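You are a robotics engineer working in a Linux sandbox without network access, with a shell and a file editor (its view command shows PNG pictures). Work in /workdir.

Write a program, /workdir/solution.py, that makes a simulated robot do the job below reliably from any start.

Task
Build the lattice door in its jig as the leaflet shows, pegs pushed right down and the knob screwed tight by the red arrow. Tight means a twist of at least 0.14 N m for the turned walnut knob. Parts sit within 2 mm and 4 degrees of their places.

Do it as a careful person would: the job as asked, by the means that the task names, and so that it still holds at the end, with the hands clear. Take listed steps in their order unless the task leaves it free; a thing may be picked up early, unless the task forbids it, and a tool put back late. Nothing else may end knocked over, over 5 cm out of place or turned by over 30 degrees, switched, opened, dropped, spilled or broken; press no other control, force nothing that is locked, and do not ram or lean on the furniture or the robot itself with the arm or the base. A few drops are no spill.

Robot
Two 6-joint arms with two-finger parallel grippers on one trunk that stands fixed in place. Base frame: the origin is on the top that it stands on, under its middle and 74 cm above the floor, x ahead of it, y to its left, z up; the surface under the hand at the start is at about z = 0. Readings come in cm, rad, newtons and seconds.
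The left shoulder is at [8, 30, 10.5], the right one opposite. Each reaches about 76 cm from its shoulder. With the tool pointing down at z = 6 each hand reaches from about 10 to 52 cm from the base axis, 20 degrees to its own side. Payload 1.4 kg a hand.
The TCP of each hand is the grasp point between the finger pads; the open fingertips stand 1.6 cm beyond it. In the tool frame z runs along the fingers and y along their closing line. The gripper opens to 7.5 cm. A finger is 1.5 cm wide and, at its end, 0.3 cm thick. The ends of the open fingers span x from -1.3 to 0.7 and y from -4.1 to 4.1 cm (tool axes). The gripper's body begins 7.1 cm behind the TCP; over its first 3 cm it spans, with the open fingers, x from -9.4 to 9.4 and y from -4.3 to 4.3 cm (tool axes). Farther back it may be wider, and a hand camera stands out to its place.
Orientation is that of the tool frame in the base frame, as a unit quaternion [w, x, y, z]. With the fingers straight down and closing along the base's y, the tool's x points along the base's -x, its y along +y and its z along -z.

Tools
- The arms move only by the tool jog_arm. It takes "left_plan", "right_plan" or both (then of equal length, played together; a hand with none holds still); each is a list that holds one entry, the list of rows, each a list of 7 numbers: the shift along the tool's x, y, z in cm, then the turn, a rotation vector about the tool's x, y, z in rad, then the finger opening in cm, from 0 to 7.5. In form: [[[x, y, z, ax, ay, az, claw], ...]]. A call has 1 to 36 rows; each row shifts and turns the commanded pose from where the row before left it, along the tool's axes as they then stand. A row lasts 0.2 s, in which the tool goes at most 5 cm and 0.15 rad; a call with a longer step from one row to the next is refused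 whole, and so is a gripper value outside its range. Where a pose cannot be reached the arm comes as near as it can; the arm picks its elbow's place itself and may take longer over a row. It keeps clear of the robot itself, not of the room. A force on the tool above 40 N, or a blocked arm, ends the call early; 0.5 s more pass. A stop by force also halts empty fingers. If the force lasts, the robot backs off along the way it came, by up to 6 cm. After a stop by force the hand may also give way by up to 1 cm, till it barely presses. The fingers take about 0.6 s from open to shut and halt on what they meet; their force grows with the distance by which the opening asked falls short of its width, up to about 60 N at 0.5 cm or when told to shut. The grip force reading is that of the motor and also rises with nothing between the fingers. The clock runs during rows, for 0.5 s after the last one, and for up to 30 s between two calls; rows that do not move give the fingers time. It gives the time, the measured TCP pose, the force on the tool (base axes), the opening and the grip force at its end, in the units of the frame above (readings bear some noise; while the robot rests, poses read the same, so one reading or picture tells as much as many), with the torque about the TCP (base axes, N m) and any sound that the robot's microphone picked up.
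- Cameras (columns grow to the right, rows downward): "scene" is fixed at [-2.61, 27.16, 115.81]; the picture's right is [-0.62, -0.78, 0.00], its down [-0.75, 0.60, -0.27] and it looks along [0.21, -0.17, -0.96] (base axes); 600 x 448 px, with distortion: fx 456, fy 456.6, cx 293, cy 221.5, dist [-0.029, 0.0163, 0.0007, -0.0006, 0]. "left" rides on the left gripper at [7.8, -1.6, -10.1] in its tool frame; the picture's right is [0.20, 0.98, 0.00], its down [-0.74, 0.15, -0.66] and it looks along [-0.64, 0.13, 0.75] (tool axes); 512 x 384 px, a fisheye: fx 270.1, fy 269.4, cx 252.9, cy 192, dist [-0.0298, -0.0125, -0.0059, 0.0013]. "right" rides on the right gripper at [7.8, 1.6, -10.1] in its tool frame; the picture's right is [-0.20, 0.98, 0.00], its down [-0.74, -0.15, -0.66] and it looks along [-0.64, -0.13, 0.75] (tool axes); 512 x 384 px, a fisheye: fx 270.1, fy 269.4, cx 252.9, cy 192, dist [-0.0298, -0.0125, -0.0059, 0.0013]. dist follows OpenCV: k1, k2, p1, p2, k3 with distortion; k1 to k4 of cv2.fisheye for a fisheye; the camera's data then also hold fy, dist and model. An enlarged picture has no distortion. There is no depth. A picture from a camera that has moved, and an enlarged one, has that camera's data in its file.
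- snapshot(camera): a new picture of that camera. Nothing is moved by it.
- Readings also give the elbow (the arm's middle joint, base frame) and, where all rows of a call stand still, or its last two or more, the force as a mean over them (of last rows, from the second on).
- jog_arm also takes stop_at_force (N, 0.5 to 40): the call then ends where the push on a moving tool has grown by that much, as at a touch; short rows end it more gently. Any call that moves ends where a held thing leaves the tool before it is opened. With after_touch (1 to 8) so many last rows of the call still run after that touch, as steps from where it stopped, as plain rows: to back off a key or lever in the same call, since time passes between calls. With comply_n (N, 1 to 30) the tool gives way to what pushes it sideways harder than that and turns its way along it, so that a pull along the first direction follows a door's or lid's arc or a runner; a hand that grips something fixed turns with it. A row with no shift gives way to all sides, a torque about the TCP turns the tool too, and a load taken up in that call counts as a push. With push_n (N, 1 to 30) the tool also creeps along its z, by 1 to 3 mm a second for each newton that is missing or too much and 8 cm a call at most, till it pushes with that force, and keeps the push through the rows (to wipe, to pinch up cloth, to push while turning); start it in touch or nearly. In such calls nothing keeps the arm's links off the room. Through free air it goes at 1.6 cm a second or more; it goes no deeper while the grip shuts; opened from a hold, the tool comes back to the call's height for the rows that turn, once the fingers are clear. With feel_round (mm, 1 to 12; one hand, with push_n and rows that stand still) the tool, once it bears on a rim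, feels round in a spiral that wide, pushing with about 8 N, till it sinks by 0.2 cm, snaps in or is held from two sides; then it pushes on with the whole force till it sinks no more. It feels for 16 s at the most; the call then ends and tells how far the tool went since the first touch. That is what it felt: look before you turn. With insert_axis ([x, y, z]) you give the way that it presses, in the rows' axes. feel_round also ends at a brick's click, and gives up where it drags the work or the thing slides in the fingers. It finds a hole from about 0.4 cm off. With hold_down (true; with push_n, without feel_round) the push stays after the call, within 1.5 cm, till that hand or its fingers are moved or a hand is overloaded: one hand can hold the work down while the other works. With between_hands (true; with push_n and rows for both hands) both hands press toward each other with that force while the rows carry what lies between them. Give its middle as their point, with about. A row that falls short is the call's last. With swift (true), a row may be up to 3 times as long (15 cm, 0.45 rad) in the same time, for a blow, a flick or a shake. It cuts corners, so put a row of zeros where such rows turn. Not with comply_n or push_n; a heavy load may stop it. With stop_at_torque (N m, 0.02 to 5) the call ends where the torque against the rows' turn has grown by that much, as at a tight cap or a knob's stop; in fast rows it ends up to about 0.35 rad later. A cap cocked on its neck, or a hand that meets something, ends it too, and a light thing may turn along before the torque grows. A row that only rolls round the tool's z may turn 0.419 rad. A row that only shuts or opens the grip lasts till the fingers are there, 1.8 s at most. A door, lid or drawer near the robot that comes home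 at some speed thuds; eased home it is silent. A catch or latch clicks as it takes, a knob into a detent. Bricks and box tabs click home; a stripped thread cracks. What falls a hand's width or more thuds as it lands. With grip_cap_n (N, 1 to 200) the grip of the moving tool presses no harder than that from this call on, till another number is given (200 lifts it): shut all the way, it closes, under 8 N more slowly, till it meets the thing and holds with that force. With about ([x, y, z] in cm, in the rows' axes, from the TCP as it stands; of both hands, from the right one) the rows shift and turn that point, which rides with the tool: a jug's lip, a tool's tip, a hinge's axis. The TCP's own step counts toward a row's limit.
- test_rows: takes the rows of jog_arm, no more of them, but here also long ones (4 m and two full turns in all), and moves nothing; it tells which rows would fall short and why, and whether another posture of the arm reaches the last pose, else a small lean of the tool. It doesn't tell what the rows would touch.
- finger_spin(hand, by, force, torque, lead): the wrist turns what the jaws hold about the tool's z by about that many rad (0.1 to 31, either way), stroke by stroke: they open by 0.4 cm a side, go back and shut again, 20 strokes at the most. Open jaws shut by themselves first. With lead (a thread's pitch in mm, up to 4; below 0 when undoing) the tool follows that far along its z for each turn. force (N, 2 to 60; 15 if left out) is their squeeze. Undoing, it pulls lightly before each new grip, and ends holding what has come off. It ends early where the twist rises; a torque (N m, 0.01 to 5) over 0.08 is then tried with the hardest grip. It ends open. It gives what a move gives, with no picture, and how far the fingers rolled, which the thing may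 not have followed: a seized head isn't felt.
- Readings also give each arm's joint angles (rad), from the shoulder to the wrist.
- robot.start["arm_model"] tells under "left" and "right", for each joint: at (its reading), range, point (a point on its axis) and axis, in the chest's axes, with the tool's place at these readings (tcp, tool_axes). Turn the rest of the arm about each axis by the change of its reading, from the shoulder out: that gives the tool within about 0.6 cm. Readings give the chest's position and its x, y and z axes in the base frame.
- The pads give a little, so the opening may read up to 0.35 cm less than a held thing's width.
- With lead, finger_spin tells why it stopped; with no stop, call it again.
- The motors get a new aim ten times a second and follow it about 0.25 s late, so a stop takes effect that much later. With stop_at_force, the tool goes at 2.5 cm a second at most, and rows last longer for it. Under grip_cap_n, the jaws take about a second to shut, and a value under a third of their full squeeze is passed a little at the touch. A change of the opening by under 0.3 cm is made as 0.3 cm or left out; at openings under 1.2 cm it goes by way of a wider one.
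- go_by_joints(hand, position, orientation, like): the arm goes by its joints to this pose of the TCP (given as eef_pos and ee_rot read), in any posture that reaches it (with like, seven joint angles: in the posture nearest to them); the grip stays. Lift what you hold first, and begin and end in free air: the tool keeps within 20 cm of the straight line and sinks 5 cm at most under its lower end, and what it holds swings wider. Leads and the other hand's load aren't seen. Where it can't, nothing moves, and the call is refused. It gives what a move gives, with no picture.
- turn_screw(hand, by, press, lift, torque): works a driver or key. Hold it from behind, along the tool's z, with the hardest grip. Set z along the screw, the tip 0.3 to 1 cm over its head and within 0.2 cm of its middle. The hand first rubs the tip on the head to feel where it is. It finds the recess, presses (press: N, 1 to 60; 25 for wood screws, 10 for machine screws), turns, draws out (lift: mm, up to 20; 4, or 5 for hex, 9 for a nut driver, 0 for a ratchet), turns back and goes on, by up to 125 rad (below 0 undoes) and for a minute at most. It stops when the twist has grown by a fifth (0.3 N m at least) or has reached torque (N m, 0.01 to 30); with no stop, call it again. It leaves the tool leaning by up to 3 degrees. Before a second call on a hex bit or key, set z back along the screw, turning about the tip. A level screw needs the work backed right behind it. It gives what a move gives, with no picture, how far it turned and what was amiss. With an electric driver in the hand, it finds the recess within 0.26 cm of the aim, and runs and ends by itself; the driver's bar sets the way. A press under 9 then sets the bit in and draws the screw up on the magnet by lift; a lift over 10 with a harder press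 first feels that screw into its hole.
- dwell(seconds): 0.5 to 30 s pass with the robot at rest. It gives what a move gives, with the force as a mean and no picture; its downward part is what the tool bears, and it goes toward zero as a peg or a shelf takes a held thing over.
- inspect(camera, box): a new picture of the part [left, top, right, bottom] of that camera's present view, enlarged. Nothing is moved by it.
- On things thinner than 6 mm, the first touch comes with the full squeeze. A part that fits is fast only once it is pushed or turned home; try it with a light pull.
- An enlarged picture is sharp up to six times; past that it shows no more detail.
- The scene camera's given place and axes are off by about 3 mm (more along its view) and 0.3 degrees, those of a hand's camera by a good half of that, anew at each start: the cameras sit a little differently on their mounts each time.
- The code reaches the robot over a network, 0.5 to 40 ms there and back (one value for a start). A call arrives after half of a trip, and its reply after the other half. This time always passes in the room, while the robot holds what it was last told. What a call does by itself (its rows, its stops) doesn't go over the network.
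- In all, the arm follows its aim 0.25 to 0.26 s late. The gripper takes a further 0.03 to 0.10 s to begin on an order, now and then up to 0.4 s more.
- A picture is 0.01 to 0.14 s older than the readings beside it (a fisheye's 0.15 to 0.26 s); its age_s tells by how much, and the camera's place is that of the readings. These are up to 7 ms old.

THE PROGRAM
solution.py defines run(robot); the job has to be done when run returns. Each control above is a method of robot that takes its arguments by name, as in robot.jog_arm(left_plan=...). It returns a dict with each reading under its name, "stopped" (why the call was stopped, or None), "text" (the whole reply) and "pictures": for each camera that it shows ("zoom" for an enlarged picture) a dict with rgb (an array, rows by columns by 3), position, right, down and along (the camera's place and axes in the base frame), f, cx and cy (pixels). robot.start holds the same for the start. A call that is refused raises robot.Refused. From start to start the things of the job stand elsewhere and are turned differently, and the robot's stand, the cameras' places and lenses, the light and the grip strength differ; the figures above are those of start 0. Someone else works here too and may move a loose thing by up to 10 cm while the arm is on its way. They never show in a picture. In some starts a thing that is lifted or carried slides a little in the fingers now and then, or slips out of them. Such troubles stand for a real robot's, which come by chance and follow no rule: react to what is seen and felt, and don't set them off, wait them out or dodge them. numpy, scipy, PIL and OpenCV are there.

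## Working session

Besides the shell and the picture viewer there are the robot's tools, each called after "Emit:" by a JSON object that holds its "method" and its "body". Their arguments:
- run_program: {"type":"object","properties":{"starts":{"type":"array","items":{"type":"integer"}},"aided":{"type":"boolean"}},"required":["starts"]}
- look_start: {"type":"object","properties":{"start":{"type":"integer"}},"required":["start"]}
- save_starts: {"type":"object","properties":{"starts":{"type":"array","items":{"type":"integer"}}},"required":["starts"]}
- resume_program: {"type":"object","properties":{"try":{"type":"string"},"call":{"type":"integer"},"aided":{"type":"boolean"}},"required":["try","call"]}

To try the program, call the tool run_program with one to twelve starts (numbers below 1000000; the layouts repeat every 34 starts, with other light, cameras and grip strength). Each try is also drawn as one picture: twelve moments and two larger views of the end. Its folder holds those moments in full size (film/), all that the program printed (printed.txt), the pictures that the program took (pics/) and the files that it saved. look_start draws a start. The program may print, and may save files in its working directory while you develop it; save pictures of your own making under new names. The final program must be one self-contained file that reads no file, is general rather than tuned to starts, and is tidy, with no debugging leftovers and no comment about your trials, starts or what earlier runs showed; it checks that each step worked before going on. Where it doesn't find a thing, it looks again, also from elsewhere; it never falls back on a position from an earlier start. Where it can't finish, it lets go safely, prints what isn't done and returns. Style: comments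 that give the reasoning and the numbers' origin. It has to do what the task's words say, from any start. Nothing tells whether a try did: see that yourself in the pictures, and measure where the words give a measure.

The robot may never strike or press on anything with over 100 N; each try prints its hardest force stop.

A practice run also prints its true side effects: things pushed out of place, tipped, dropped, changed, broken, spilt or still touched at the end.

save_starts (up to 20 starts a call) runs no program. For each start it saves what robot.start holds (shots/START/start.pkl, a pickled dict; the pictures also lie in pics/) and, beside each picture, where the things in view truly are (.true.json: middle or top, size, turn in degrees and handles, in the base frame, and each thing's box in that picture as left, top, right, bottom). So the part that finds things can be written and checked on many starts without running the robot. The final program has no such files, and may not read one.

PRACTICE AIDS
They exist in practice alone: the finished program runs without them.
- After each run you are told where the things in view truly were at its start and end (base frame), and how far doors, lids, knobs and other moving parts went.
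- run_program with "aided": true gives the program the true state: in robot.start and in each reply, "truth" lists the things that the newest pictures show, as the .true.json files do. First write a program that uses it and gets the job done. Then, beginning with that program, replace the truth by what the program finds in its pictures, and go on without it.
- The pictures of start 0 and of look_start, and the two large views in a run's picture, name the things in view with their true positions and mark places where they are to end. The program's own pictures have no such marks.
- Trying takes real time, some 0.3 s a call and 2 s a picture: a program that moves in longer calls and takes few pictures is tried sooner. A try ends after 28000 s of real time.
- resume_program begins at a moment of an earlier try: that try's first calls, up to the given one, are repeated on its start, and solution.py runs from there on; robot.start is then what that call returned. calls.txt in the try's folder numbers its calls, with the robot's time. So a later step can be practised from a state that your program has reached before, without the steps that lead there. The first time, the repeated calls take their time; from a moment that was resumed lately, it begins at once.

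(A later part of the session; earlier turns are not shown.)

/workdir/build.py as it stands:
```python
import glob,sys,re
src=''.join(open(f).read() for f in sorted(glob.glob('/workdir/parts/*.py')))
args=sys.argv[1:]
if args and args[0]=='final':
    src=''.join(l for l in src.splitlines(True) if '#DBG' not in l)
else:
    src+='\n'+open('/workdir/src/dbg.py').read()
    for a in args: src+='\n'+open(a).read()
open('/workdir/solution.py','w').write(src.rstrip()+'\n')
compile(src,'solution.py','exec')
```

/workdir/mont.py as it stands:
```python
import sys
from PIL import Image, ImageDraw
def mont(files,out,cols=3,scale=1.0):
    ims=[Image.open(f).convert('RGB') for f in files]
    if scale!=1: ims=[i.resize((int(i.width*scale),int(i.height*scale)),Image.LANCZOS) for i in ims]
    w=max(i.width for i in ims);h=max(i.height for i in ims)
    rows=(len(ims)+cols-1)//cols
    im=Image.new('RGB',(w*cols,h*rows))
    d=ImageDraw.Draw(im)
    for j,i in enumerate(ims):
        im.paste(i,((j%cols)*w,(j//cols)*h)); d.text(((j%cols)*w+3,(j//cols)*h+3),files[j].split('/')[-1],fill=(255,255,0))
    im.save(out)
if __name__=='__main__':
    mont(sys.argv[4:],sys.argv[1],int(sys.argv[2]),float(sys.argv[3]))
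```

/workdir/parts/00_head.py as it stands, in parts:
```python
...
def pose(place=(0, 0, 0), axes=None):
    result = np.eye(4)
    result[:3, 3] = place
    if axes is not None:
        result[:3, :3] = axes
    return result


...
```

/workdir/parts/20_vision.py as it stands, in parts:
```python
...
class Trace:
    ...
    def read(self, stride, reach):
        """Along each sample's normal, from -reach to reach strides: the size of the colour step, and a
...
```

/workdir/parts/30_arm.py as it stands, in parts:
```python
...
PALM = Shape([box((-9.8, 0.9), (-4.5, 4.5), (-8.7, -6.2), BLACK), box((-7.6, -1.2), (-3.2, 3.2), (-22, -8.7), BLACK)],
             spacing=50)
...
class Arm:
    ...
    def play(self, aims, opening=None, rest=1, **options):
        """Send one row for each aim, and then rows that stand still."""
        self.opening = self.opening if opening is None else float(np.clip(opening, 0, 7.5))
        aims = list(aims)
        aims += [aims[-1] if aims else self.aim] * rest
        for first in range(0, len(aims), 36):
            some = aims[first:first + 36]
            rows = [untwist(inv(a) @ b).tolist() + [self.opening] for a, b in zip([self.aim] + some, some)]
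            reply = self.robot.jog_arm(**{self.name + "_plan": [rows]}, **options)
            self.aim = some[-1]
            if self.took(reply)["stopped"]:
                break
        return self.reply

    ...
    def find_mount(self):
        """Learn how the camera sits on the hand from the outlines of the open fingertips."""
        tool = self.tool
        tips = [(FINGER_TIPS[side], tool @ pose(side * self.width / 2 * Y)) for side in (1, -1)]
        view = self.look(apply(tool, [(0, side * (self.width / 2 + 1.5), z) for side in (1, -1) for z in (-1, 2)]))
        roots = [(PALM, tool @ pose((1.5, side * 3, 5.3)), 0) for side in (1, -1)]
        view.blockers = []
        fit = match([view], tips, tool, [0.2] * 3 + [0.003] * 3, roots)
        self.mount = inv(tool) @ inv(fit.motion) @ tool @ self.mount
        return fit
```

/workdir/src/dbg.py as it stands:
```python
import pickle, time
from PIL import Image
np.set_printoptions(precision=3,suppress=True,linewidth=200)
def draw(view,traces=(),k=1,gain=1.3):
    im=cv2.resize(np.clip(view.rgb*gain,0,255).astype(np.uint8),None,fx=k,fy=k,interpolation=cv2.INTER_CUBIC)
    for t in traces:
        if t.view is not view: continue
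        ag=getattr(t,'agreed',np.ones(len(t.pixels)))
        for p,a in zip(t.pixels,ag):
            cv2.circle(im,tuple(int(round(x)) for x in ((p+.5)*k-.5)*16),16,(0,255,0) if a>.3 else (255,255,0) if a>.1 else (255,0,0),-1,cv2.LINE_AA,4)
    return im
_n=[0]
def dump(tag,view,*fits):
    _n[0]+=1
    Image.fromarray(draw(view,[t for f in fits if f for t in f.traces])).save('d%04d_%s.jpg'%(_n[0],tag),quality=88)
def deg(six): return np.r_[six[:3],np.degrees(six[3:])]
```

Emit:
{"method": "run_program", "body": {"starts": [0,1,2,5,9,11], "aided": true}}

```text
start 0: the program crashed; ended at 8 s after 7 calls; force stops 0; side effects: none; picture: runs/008_start0/film.png
truly, at the start (base frame, cm): studded cherry stile middle [29.1, 36.9, 1.2], turned 4.0 degrees; cherry door rail middle [26.5, 51.0, 0.8], turned -175.0 degrees; plain cherry stile middle [36.3, 42.4, 0.8], turned -180.0 degrees; cherry door rail middle [26.8, 62.9, 0.8], turned -19.0 degrees; long lattice bar middle [49.7, 3.9, 0.6], turned -101.0 degrees; long lattice bar middle [33.5, -5.5, 1.5], turned 0.0 degrees; short lattice bar middle [33.5, -8.5, 1.5], turned 0.0 degrees; short lattice bar middle [14.1, -26.5, 0.6], turned 97.0 degrees; short lattice bar middle [33.5, -14.5, 1.5], turned 0.0 degrees; pointed walnut brace middle [45.6, -33.4, 0.6], turned -42.0 degrees; walnut peg middle [27.8, -22.0, 2.3], turned 179.0 degrees; pointed walnut brace middle [60.0, -17.2, 0.6], turned -79.0 degrees; walnut peg middle [27.7, -37.5, 1.4], turned -71.0 degrees; pointed walnut brace middle [46.6, -17.0, 0.2], turned 117.0 degrees; walnut peg middle [39.1, -26.5, 2.3], turned -90.0 degrees; pointed walnut brace middle [20.6, -34.0, 0.6], turned -42.0 degrees
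truly, at the end (base frame, cm): studded cherry stile middle [29.1, 36.9, 1.2], turned 4.0 degrees; cherry door rail middle [26.5, 51.0, 0.8], turned -175.0 degrees; plain cherry stile middle [36.3, 42.4, 0.8], turned -180.0 degrees; cherry door rail middle [26.8, 62.9, 0.8], turned -19.0 degrees; long lattice bar middle [49.7, 3.9, 0.6], turned -101.0 degrees; long lattice bar middle [33.5, -5.5, 1.5], turned 0.0 degrees; short lattice bar middle [33.5, -8.5, 1.5], turned 0.0 degrees; short lattice bar middle [14.1, -26.5, 0.6], turned 97.0 degrees; short lattice bar middle [33.5, -14.5, 1.5], turned 0.0 degrees; pointed walnut brace middle [45.6, -33.4, 0.6], turned -42.0 degrees; walnut peg middle [27.8, -22.0, 2.3], turned 179.0 degrees; pointed walnut brace middle [60.0, -17.2, 0.6], turned -79.0 degrees; walnut peg middle [27.7, -37.5, 1.4], turned -71.0 degrees; pointed walnut brace middle [46.6, -17.0, 0.2], turned 117.0 degrees; walnut peg middle [39.1, -26.5, 2.3], turned -90.0 degrees; pointed walnut brace middle [20.6, -34.0, 0.6], turned -42.0 degrees
jig 0.47253484 [34.51  16.942 -0.    -0.     0.     0.202] 0.4048934078814414 [0.    0.036 5.084] 0.8671868443489075
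Traceback (most recent call last):
  File "solution.py", line 782, in run
    learn(v,T);m0=A.mount;f=A.find_mount();dump('mount',f.traces[0].view,f);print(A.name,'mount',deg(untwist(A.mount@inv(m0))),f.score,A.palette.offset,A.palette.gain);v=A.look()
                                                        ~~~~~~~~^^^
IndexError: tuple index out of range

start 1: the program crashed; ended at 7 s after 7 calls; force stops 0; side effects: none; picture: runs/008_start1/film.png
truly, at the start (base frame, cm): studded cherry stile middle [33.9, 31.1, 1.2], turned -1.0 degrees; cherry door rail middle [35.8, 44.0, 0.8], turned 176.0 degrees; plain cherry stile middle [34.1, 36.9, 0.8], turned -7.0 degrees; cherry door rail middle [22.6, 57.8, 0.8], turned 65.0 degrees; long lattice bar middle [58.0, -19.5, 0.6], turned -112.0 degrees; long lattice bar middle [14.1, -3.2, 0.6], turned -62.0 degrees; short lattice bar middle [30.2, -39.7, 1.1], turned -82.0 degrees; short lattice bar middle [33.5, -16.5, 1.5], turned 0.0 degrees; short lattice bar middle [44.2, -15.2, 1.5], turned 84.0 degrees; pointed walnut brace middle [29.3, -13.6, 1.5], turned -180.0 degrees; walnut peg middle [33.1, -26.9, 2.3], turned -8.0 degrees; pointed walnut brace middle [28.3, -27.3, 1.5], turned 0.0 degrees; walnut peg middle [35.8, -31.5, 2.3], turned -90.0 degrees; pointed walnut brace middle [35.0, -21.3, 1.5], turned 178.0 degrees; walnut peg middle [50.9, -36.1, 1.4], turned -74.0 degrees; pointed walnut brace middle [18.8, -41.4, 0.6], turned 144.0 degrees
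truly, at the end (base frame, cm): studded cherry stile middle [33.9, 31.1, 1.2], turned -1.0 degrees; cherry door rail middle [35.8, 44.0, 0.8], turned 176.0 degrees; plain cherry stile middle [34.1, 36.9, 0.8], turned -7.0 degrees; cherry door rail middle [22.6, 57.8, 0.8], turned 65.0 degrees; long lattice bar middle [58.0, -19.5, 0.6], turned -112.0 degrees; long lattice bar middle [14.1, -3.2, 0.6], turned -62.0 degrees; short lattice bar middle [30.2, -39.7, 1.1], turned -82.0 degrees; short lattice bar middle [33.5, -16.5, 1.5], turned 0.0 degrees; short lattice bar middle [44.2, -15.2, 1.5], turned 84.0 degrees; pointed walnut brace middle [29.3, -13.6, 1.5], turned -180.0 degrees; walnut peg middle [33.1, -26.9, 2.3], turned -8.0 degrees; pointed walnut brace middle [28.3, -27.3, 1.5], turned 0.0 degrees; walnut peg middle [35.8, -31.5, 2.3], turned -90.0 degrees; pointed walnut brace middle [35.0, -21.3, 1.5], turned 178.0 degrees; walnut peg middle [50.9, -36.1, 1.4], turned -74.0 degrees; pointed walnut brace middle [18.8, -41.4, 0.6], turned 144.0 degrees
jig 0.42960933 [34.648 12.363  0.    -0.001 -0.008  0.197] 0.3078370851940252 [0.025 0.008 4.973] 0.8738406896591187
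Traceback (most recent call last):
  File "solution.py", line 782, in run
    learn(v,T);m0=A.mount;f=A.find_mount();dump('mount',f.traces[0].view,f);print(A.name,'mount',deg(untwist(A.mount@inv(m0))),f.score,A.palette.offset,A.palette.gain);v=A.look()
                                                        ~~~~~~~~^^^
IndexError: tuple index out of range

start 2: the program crashed; ended at 0 s after 1 calls; force stops 0; side effects: none; picture: runs/008_start2/film.png
truly, at the start (base frame, cm): studded cherry stile middle [26.9, 41.5, 1.2], turned -4.0 degrees; cherry door rail middle [30.6, 53.1, 0.8], turned 180.0 degrees; plain cherry stile middle [33.8, 48.1, 0.8], turned -1.0 degrees; cherry door rail middle [29.8, 69.8, 0.8], turned -137.0 degrees; long lattice bar middle [49.1, -21.8, 0.6], turned 75.0 degrees; long lattice bar middle [33.5, -0.5, 1.5], turned 0.0 degrees; short lattice bar middle [33.5, -3.5, 1.5], turned 0.0 degrees; short lattice bar middle [31.2, -10.3, 1.5], turned -169.0 degrees; short lattice bar middle [12.0, 13.3, 0.6], turned 178.0 degrees; pointed walnut brace middle [33.7, -16.6, 1.5], turned 52.0 degrees; walnut peg middle [23.0, -20.1, 2.3], turned 28.0 degrees; pointed walnut brace middle [32.8, -26.7, 0.6], turned -173.0 degrees; walnut peg middle [35.8, -21.5, 2.3], turned -90.0 degrees; pointed walnut brace middle [55.4, -5.3, 0.6], turned -132.0 degrees; walnut peg middle [28.6, -29.6, 1.4], turned -136.0 degrees; pointed walnut brace middle [20.2, -5.4, 1.1], turned -1.0 degrees
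truly, at the end (base frame, cm): studded cherry stile middle [26.9, 41.5, 1.2], turned -4.0 degrees; cherry door rail middle [30.6, 53.1, 0.8], turned 180.0 degrees; plain cherry stile middle [33.8, 48.1, 0.8], turned -1.0 degrees; cherry door rail middle [29.8, 69.8, 0.8], turned -137.0 degrees; long lattice bar middle [49.1, -21.8, 0.6], turned 75.0 degrees; long lattice bar middle [33.5, -0.5, 1.5], turned 0.0 degrees; short lattice bar middle [33.5, -3.5, 1.5], turned 0.0 degrees; short lattice bar middle [31.2, -10.3, 1.5], turned -169.0 degrees; short lattice bar middle [12.0, 13.3, 0.6], turned 178.0 degrees; pointed walnut brace middle [33.7, -16.6, 1.5], turned 52.0 degrees; walnut peg middle [23.0, -20.1, 2.3], turned 28.0 degrees; pointed walnut brace middle [32.8, -26.7, 0.6], turned -173.0 degrees; walnut peg middle [35.8, -21.5, 2.3], turned -90.0 degrees; pointed walnut brace middle [55.4, -5.3, 0.6], turned -132.0 degrees; walnut peg middle [28.6, -29.6, 1.4], turned -136.0 degrees; pointed walnut brace middle [20.2, -5.4, 1.1], turned -1.0 degrees
Traceback (most recent call last):
  File "solution.py", line 766, in run
    for A in arms: park(A,A.q[0])
                   ~~~~^^^^^^^^^^
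  File "solution.py", line 765, in park
    def park(A,az=0): jmove(A,forward(A.base,[az,-.5,2.05,1.4,0,0])[0])
                      ~~~~~^^^^^^^^^^^^^^^^^^^^^^^^^^^^^^^^^^^^^^^^^^^^
  File "solution.py", line 762, in jmove
    return A.play([forward(A.base,q0+(q1-q0)*(k+1)/n)[0] for k in range(n)],rest=2)
           ~~~~~~^^^^^^^^^^^^^^^^^^^^^^^^^^^^^^^^^^^^^^^^^^^^^^^^^^^^^^^^^^^^^^^^^^
  File "solution.py", line 640, in play
    reply = self.robot.jog_arm(**{self.name + "_plan": [rows]}, **options)
Refused: 7.51 is not a number from 0 to 7.5

start 5: the program crashed; ended at 8 s after 7 calls; force stops 0; side effects: none; picture: runs/008_start5/film.png
truly, at the start (base frame, cm): studded cherry stile middle [35.3, 43.3, 1.2], turned 0.0 degrees; cherry door rail middle [35.9, 53.4, 0.8], turned 2.0 degrees; plain cherry stile middle [34.5, 47.5, 0.8], turned 0.0 degrees; cherry door rail middle [19.0, 62.4, 0.8], turned -6.0 degrees; long lattice bar middle [16.8, 26.3, 0.6], turned 88.0 degrees; long lattice bar middle [33.5, -0.5, 1.5], turned 0.0 degrees; short lattice bar middle [47.6, -26.0, 0.6], turned 4.0 degrees; short lattice bar middle [33.5, -6.5, 1.5], turned 0.0 degrees; short lattice bar middle [48.7, 5.2, 0.6], turned -97.0 degrees; pointed walnut brace middle [32.7, 6.2, 0.6], turned 178.0 degrees; walnut peg middle [32.5, -21.5, 2.3], turned -90.0 degrees; pointed walnut brace middle [47.2, -20.3, 0.2], turned -125.0 degrees; walnut peg middle [35.0, -16.1, 2.3], turned 127.0 degrees; pointed walnut brace middle [13.8, -13.0, 0.6], turned 131.0 degrees; walnut peg middle [34.0, -29.7, 1.4], turned -47.0 degrees; pointed walnut brace middle [24.4, -31.6, 0.6], turned 13.0 degrees
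truly, at the end (base frame, cm): studded cherry stile middle [35.3, 43.3, 1.2], turned 0.0 degrees; cherry door rail middle [35.9, 53.4, 0.8], turned 2.0 degrees; plain cherry stile middle [34.5, 47.5, 0.8], turned 0.0 degrees; cherry door rail middle [19.0, 62.4, 0.8], turned -6.0 degrees; long lattice bar middle [16.8, 26.3, 0.6], turned 88.0 degrees; long lattice bar middle [33.5, -0.5, 1.5], turned 0.0 degrees; short lattice bar middle [47.6, -26.0, 0.6], turned 4.0 degrees; short lattice bar middle [33.5, -6.5, 1.5], turned 0.0 degrees; short lattice bar middle [48.7, 5.2, 0.6], turned -97.0 degrees; pointed walnut brace middle [32.7, 6.2, 0.6], turned 178.0 degrees; walnut peg middle [32.5, -21.5, 2.3], turned -90.0 degrees; pointed walnut brace middle [47.2, -20.3, 0.2], turned -125.0 degrees; walnut peg middle [35.0, -16.1, 2.3], turned 127.0 degrees; pointed walnut brace middle [13.8, -13.0, 0.6], turned 131.0 degrees; walnut peg middle [34.0, -29.7, 1.4], turned -47.0 degrees; pointed walnut brace middle [24.4, -31.6, 0.6], turned 13.0 degrees
jig 0.86540526 [33.244 21.638 -0.001 -0.018  0.011  0.017] 0.4229072832078701 [-0.043 -0.021  5.031] 0.8890145421028137
Traceback (most recent call last):
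  File "solution.py", line 782, in run
    learn(v,T);m0=A.mount;f=A.find_mount();dump('mount',f.traces[0].view,f);print(A.name,'mount',deg(untwist(A.mount@inv(m0))),f.score,A.palette.offset,A.palette.gain);v=A.look()
                                                        ~~~~~~~~^^^
IndexError: tuple index out of range

start 9: the program crashed; ended at 12 s after 7 calls; force stops 0; side effects: none; picture: runs/008_start9/film.png
truly, at the start (base frame, cm): studded cherry stile middle [20.5, -0.5, 1.2], turned -3.0 degrees; cherry door rail middle [33.5, 9.1, 0.8], turned 150.0 degrees; plain cherry stile middle [35.1, 30.9, 0.8], turned 180.0 degrees; cherry door rail middle [37.3, 21.9, 0.8], turned -7.0 degrees; long lattice bar middle [22.9, -33.9, 0.6], turned -179.0 degrees; long lattice bar middle [33.5, -40.5, 1.5], turned 0.0 degrees; short lattice bar middle [57.3, -45.3, 0.6], turned -129.0 degrees; short lattice bar middle [33.5, -46.5, 1.5], turned 0.0 degrees; short lattice bar middle [33.5, -49.5, 1.5], turned 0.0 degrees; pointed walnut brace middle [57.5, -65.0, 0.6], turned 30.0 degrees; walnut peg middle [36.0, -71.6, 1.4], turned 146.0 degrees; pointed walnut brace middle [25.8, -67.3, 0.6], turned -174.0 degrees; walnut peg middle [34.7, -64.4, 0.4], turned 180.0 degrees; pointed walnut brace middle [14.4, -40.9, 0.6], turned -18.0 degrees; walnut peg middle [38.4, -59.7, 2.3], turned 49.0 degrees; pointed walnut brace middle [17.1, -47.1, 0.6], turned -121.0 degrees
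truly, at the end (base frame, cm): studded cherry stile middle [20.5, -0.5, 1.2], turned -3.0 degrees; cherry door rail middle [33.5, 9.1, 0.8], turned 150.0 degrees; plain cherry stile middle [35.1, 30.9, 0.8], turned 180.0 degrees; cherry door rail middle [37.3, 21.9, 0.8], turned -7.0 degrees; long lattice bar middle [22.9, -33.9, 0.6], turned -179.0 degrees; long lattice bar middle [33.5, -40.5, 1.5], turned 0.0 degrees; short lattice bar middle [57.3, -45.3, 0.6], turned -129.0 degrees; short lattice bar middle [33.5, -46.5, 1.5], turned 0.0 degrees; short lattice bar middle [33.5, -49.5, 1.5], turned 0.0 degrees; pointed walnut brace middle [57.5, -65.0, 0.6], turned 30.0 degrees; walnut peg middle [36.0, -71.6, 1.4], turned 146.0 degrees; pointed walnut brace middle [25.8, -67.3, 0.6], turned -174.0 degrees; walnut peg middle [34.7, -64.4, 0.4], turned 180.0 degrees; pointed walnut brace middle [14.4, -40.9, 0.6], turned -18.0 degrees; walnut peg middle [38.4, -59.7, 2.3], turned 49.0 degrees; pointed walnut brace middle [17.1, -47.1, 0.6], turned -121.0 degrees
jig 0.8855593 [ 35.047 -16.88    0.      0.003  -0.005  -0.198] 0.2947572099471667 [-0.059 -0.024  4.931] 0.8996122479438782
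Traceback (most recent call last):
  File "solution.py", line 782, in run
    learn(v,T);m0=A.mount;f=A.find_mount();dump('mount',f.traces[0].view,f);print(A.name,'mount',deg(untwist(A.mount@inv(m0))),f.score,A.palette.offset,A.palette.gain);v=A.look()
                                                        ~~~~~~~~^^^
IndexError: tuple index out of range

start 11: the program crashed; ended at 8 s after 7 calls; force stops 0; side effects: none; picture: runs/008_start11/film.png
truly, at the start (base frame, cm): studded cherry stile middle [26.1, 41.1, 1.2], turned -173.0 degrees; cherry door rail middle [35.9, 53.2, 0.8], turned 177.0 degrees; plain cherry stile middle [34.9, 48.0, 0.8], turned 3.0 degrees; cherry door rail middle [25.7, 61.0, 0.8], turned -176.0 degrees; long lattice bar middle [62.2, -19.0, 0.6], turned -120.0 degrees; long lattice bar middle [12.7, -3.6, 0.6], turned 106.0 degrees; short lattice bar middle [34.9, 3.7, 1.5], turned 20.0 degrees; short lattice bar middle [33.5, -6.5, 1.5], turned 0.0 degrees; short lattice bar middle [33.5, -9.5, 1.5], turned 0.0 degrees; pointed walnut brace middle [57.2, -0.3, 0.6], turned -165.0 degrees; walnut peg middle [28.2, -26.6, 1.4], turned -171.0 degrees; pointed walnut brace middle [21.5, -26.9, 0.6], turned -16.0 degrees; walnut peg middle [36.3, -32.3, 1.4], turned -48.0 degrees; pointed walnut brace middle [62.7, -5.2, 0.6], turned -29.0 degrees; walnut peg middle [39.1, -21.5, 2.3], turned -90.0 degrees; pointed walnut brace middle [48.9, -3.1, 0.6], turned -121.0 degrees
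truly, at the end (base frame, cm): studded cherry stile middle [26.1, 41.1, 1.2], turned -173.0 degrees; cherry door rail middle [35.9, 53.2, 0.8], turned 177.0 degrees; plain cherry stile middle [34.9, 48.0, 0.8], turned 3.0 degrees; cherry door rail middle [25.7, 61.0, 0.8], turned -176.0 degrees; long lattice bar middle [62.2, -19.0, 0.6], turned -120.0 degrees; long lattice bar middle [12.7, -3.6, 0.6], turned 106.0 degrees; short lattice bar middle [34.9, 3.7, 1.5], turned 20.0 degrees; short lattice bar middle [33.5, -6.5, 1.5], turned 0.0 degrees; short lattice bar middle [33.5, -9.5, 1.5], turned 0.0 degrees; pointed walnut brace middle [57.2, -0.3, 0.6], turned -165.0 degrees; walnut peg middle [28.2, -26.6, 1.4], turned -171.0 degrees; pointed walnut brace middle [21.5, -26.9, 0.6], turned -16.0 degrees; walnut peg middle [36.3, -32.3, 1.4], turned -48.0 degrees; pointed walnut brace middle [62.7, -5.2, 0.6], turned -29.0 degrees; walnut peg middle [39.1, -21.5, 2.3], turned -90.0 degrees; pointed walnut brace middle [48.9, -3.1, 0.6], turned -121.0 degrees
jig 0.63965714 [36.513 23.44   0.     0.017 -0.008  0.004] 0.27876965909678475 [-0.061 -0.04   5.002] 0.8488597273826599
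Traceback (most recent call last):
  File "solution.py", line 782, in run
    learn(v,T);m0=A.mount;f=A.find_mount();dump('mount',f.traces[0].view,f);print(A.name,'mount',deg(untwist(A.mount@inv(m0))),f.score,A.palette.offset,A.palette.gain);v=A.look()
                                                        ~~~~~~~~^^^
IndexError: tuple index out of range
```

```bash
cd /workdir && python3 - <<'EOF'
p='/workdir/parts/30_arm.py';s=open(p).read()
s=s.replace("""        roots = [(PALM, tool @ pose((1.5, side * 3, 5.3)), 0) for side in (1, -1)]
""","").replace("[0.2] * 3 + [0.003] * 3, roots)","[0.2] * 3 + [0.003] * 3)")
s=s.replace("self.opening = self.opening if opening is None else float(np.clip(opening, 0, 7.5))","self.opening = float(np.clip(self.opening if opening is None else opening, 0, 7.5))")
open(p,'w').write(s)
EOF
python3 build.py src/e4.py; python3 mont.py tmp/a.png 3 0.8 runs/008_start{0,1,9,11,5}/d0001_scene.jpg runs/008_start0/pics/003_zoom.png
```

```text
(no output)
```

Emit:
{"method": "run_program", "body": {"starts": [0], "aided": true}}

```text
start 0: the program ran to its end; ended at 188 s after 106 calls; force stops 0; side effects: none; picture: runs/009_start0/film.png
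truly, at the start (base frame, cm): studded cherry stile middle [29.1, 36.9, 1.2], turned 4.0 degrees; cherry door rail middle [26.5, 51.0, 0.8], turned -175.0 degrees; plain cherry stile middle [36.3, 42.4, 0.8], turned -180.0 degrees; cherry door rail middle [26.8, 62.9, 0.8], turned -19.0 degrees; long lattice bar middle [49.7, 3.9, 0.6], turned -101.0 degrees; long lattice bar middle [33.5, -5.5, 1.5], turned 0.0 degrees; short lattice bar middle [33.5, -8.5, 1.5], turned 0.0 degrees; short lattice bar middle [14.1, -26.5, 0.6], turned 97.0 degrees; short lattice bar middle [33.5, -14.5, 1.5], turned 0.0 degrees; pointed walnut brace middle [45.6, -33.4, 0.6], turned -42.0 degrees; walnut peg middle [27.8, -22.0, 2.3], turned 179.0 degrees; pointed walnut brace middle [60.0, -17.2, 0.6], turned -79.0 degrees; walnut peg middle [27.7, -37.5, 1.4], turned -71.0 degrees; pointed walnut brace middle [46.6, -17.0, 0.2], turned 117.0 degrees; walnut peg middle [39.1, -26.5, 2.3], turned -90.0 degrees; pointed walnut brace middle [20.6, -34.0, 0.6], turned -42.0 degrees
truly, at the end (base frame, cm): studded cherry stile middle [29.1, 36.9, 1.2], turned 4.0 degrees; cherry door rail middle [26.5, 51.0, 0.8], turned -175.0 degrees; plain cherry stile middle [36.3, 42.4, 0.8], turned -180.0 degrees; cherry door rail middle [26.8, 62.9, 0.8], turned -19.0 degrees; long lattice bar middle [49.7, 3.9, 0.6], turned -101.0 degrees; long lattice bar middle [33.5, -5.5, 1.5], turned 0.0 degrees; short lattice bar middle [33.5, -8.5, 1.5], turned 0.0 degrees; short lattice bar middle [14.1, -26.5, 0.6], turned 97.0 degrees; short lattice bar middle [33.5, -14.5, 1.5], turned 0.0 degrees; pointed walnut brace middle [45.6, -33.4, 0.6], turned -42.0 degrees; walnut peg middle [27.8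, -22.0, 2.3], turned 179.0 degrees; pointed walnut brace middle [60.0, -17.2, 0.6], turned -79.0 degrees; walnut peg middle [27.7, -37.5, 1.4], turned -71.0 degrees; pointed walnut brace middle [46.6, -17.0, 0.2], turned 117.0 degrees; walnut peg middle [39.1, -26.5, 2.3], turned -90.0 degrees; pointed walnut brace middle [20.6, -34.0, 0.6], turned -42.0 degrees
jig 0.47100013 [34.515 16.939 -0.    -0.     0.     0.19 ] 0.4019390727508508 [0.001 0.036 5.084] 0.8674744963645935
left mount [-0.131 -0.364  0.242 -0.114  0.061  0.112] 0.13719127550658236 [-0.047  0.039  5.015] 0.7752909660339355
0 0.35 517 [-0.634  1.369  0.972 -2.74   2.172 -0.565]
1 0.43 366 [ 0.703 -0.499 -0.077 -0.599  0.198 -0.441]
2 0.47 361 [-0.284 -0.004 -0.035  0.087 -0.229 -0.184]
3 0.49 389 [-0.06  -0.218  0.02   0.009 -0.216  0.082]
4 0.41 421 [ 0.091  0.11  -0.008  0.056 -0.    -0.01 ]
5 0.33 627 [ 0.011 -0.115  0.116  0.348  0.08   0.004]
22 0.34 263 [ 0.078 -0.011 -0.025 -0.072  0.154  0.065]
23 0.45 307 [ 0.001  0.029  0.02  -0.108 -0.005 -0.019]
[ 0.324 -0.235 -0.17   3.934  0.468 -1.888  0.    -0.257  0.113 -0.566 -0.528 -0.049 -0.073 -0.01  -0.029 -0.033  0.015 -0.008] [ 1.985  0.066 -0.379 -0.039  0.014 -0.116  0.002 -0.005 -0.003  0.005  0.023  0.017 -0.002  0.    -0.   ] 33.49263024330139
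right mount [ 0.1    0.026  0.132 -0.09   0.116 -0.02 ] 0.1842792096321573 [-0.069 -0.011  4.887] 0.868316113948822
0 0.48 515 [-0.724  0.515 -0.254  1.646 -2.327  4.18 ]
1 0.47 491 [-0.54  -0.323 -0.25  -0.51  -0.941 -0.509]
2 0.42 674 [ 0.215 -0.105 -0.281 -0.104  0.119  0.219]
3 0.52 355 [ 0.523 -0.009  0.342 -0.075  0.045  0.063]
4 0.51 654 [-0.365  0.126  0.249 -0.443 -0.152 -0.187]
5 0.42 548 [-0.205  0.077  0.026  0.134 -0.463 -0.299]
22 0.40 524 [ 0.057  0.082  0.075 -0.013  0.059 -0.124]
23 0.53 348 [-0.035 -0.015 -0.044 -0.055 -0.017 -0.192]
[-0.488 -0.356 -0.336 -2.399 -2.364  3.944  0.    -0.48  -0.233 -0.071 -0.568  0.068 -0.11   0.077  0.091 -0.077 -0.012  0.005] [-0.789 -0.737 -0.007 -0.137  0.105 -0.138  0.001 -0.004  0.001 -0.024 -0.011 -0.035 -0.001 -0.    -0.003] 31.73224687576294
```

View /workdir/tmp/a.png

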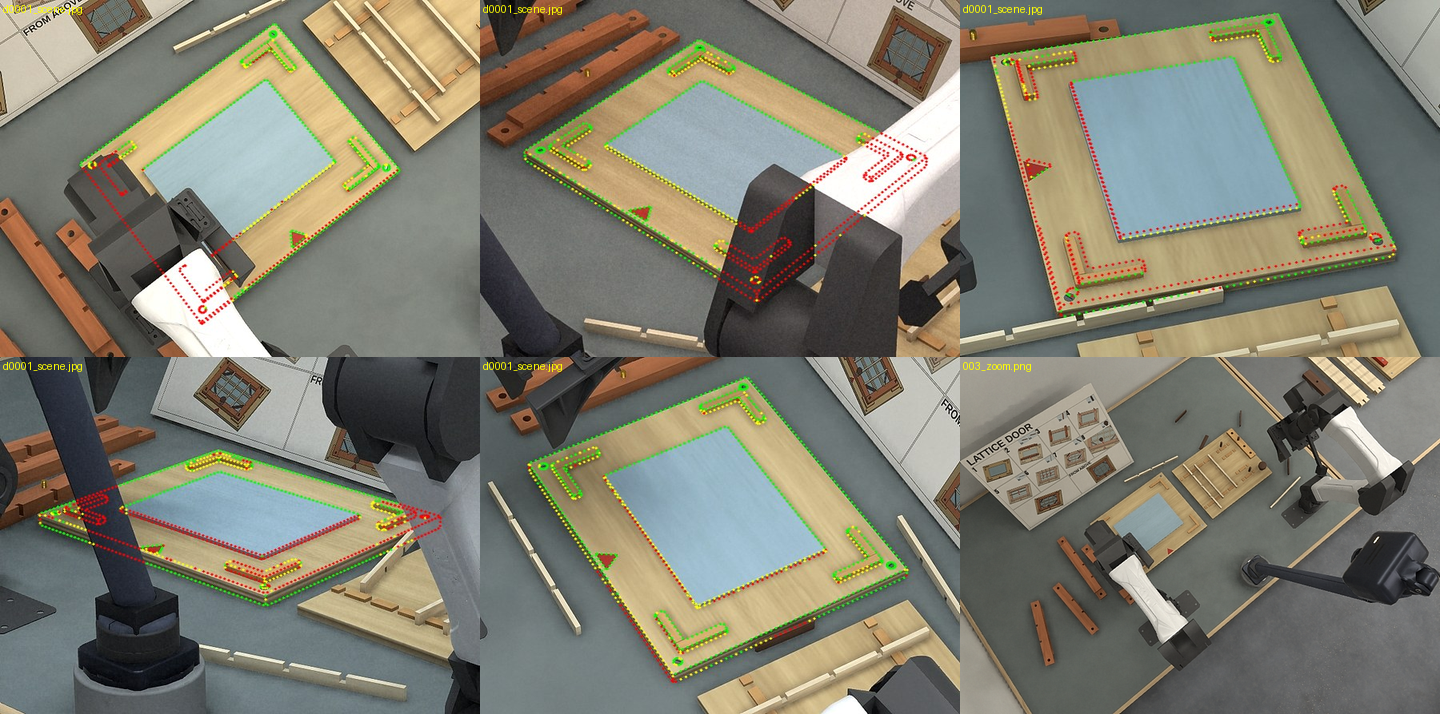

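```bash
cd /workdir && ls runs/009_start0/*.jpg; python3 mont.py tmp/a.png 3 1 runs/009_start0/d000[2-7]*.jpg
```

```text
runs/009_start0/d0001_scene.jpg
runs/009_start0/d0002_mount.jpg
runs/009_start0/d0003_cal.jpg
runs/009_start0/d0004_cal.jpg
runs/009_start0/d0005_mount.jpg
runs/009_start0/d0006_cal.jpg
runs/009_start0/d0007_cal.jpg
```

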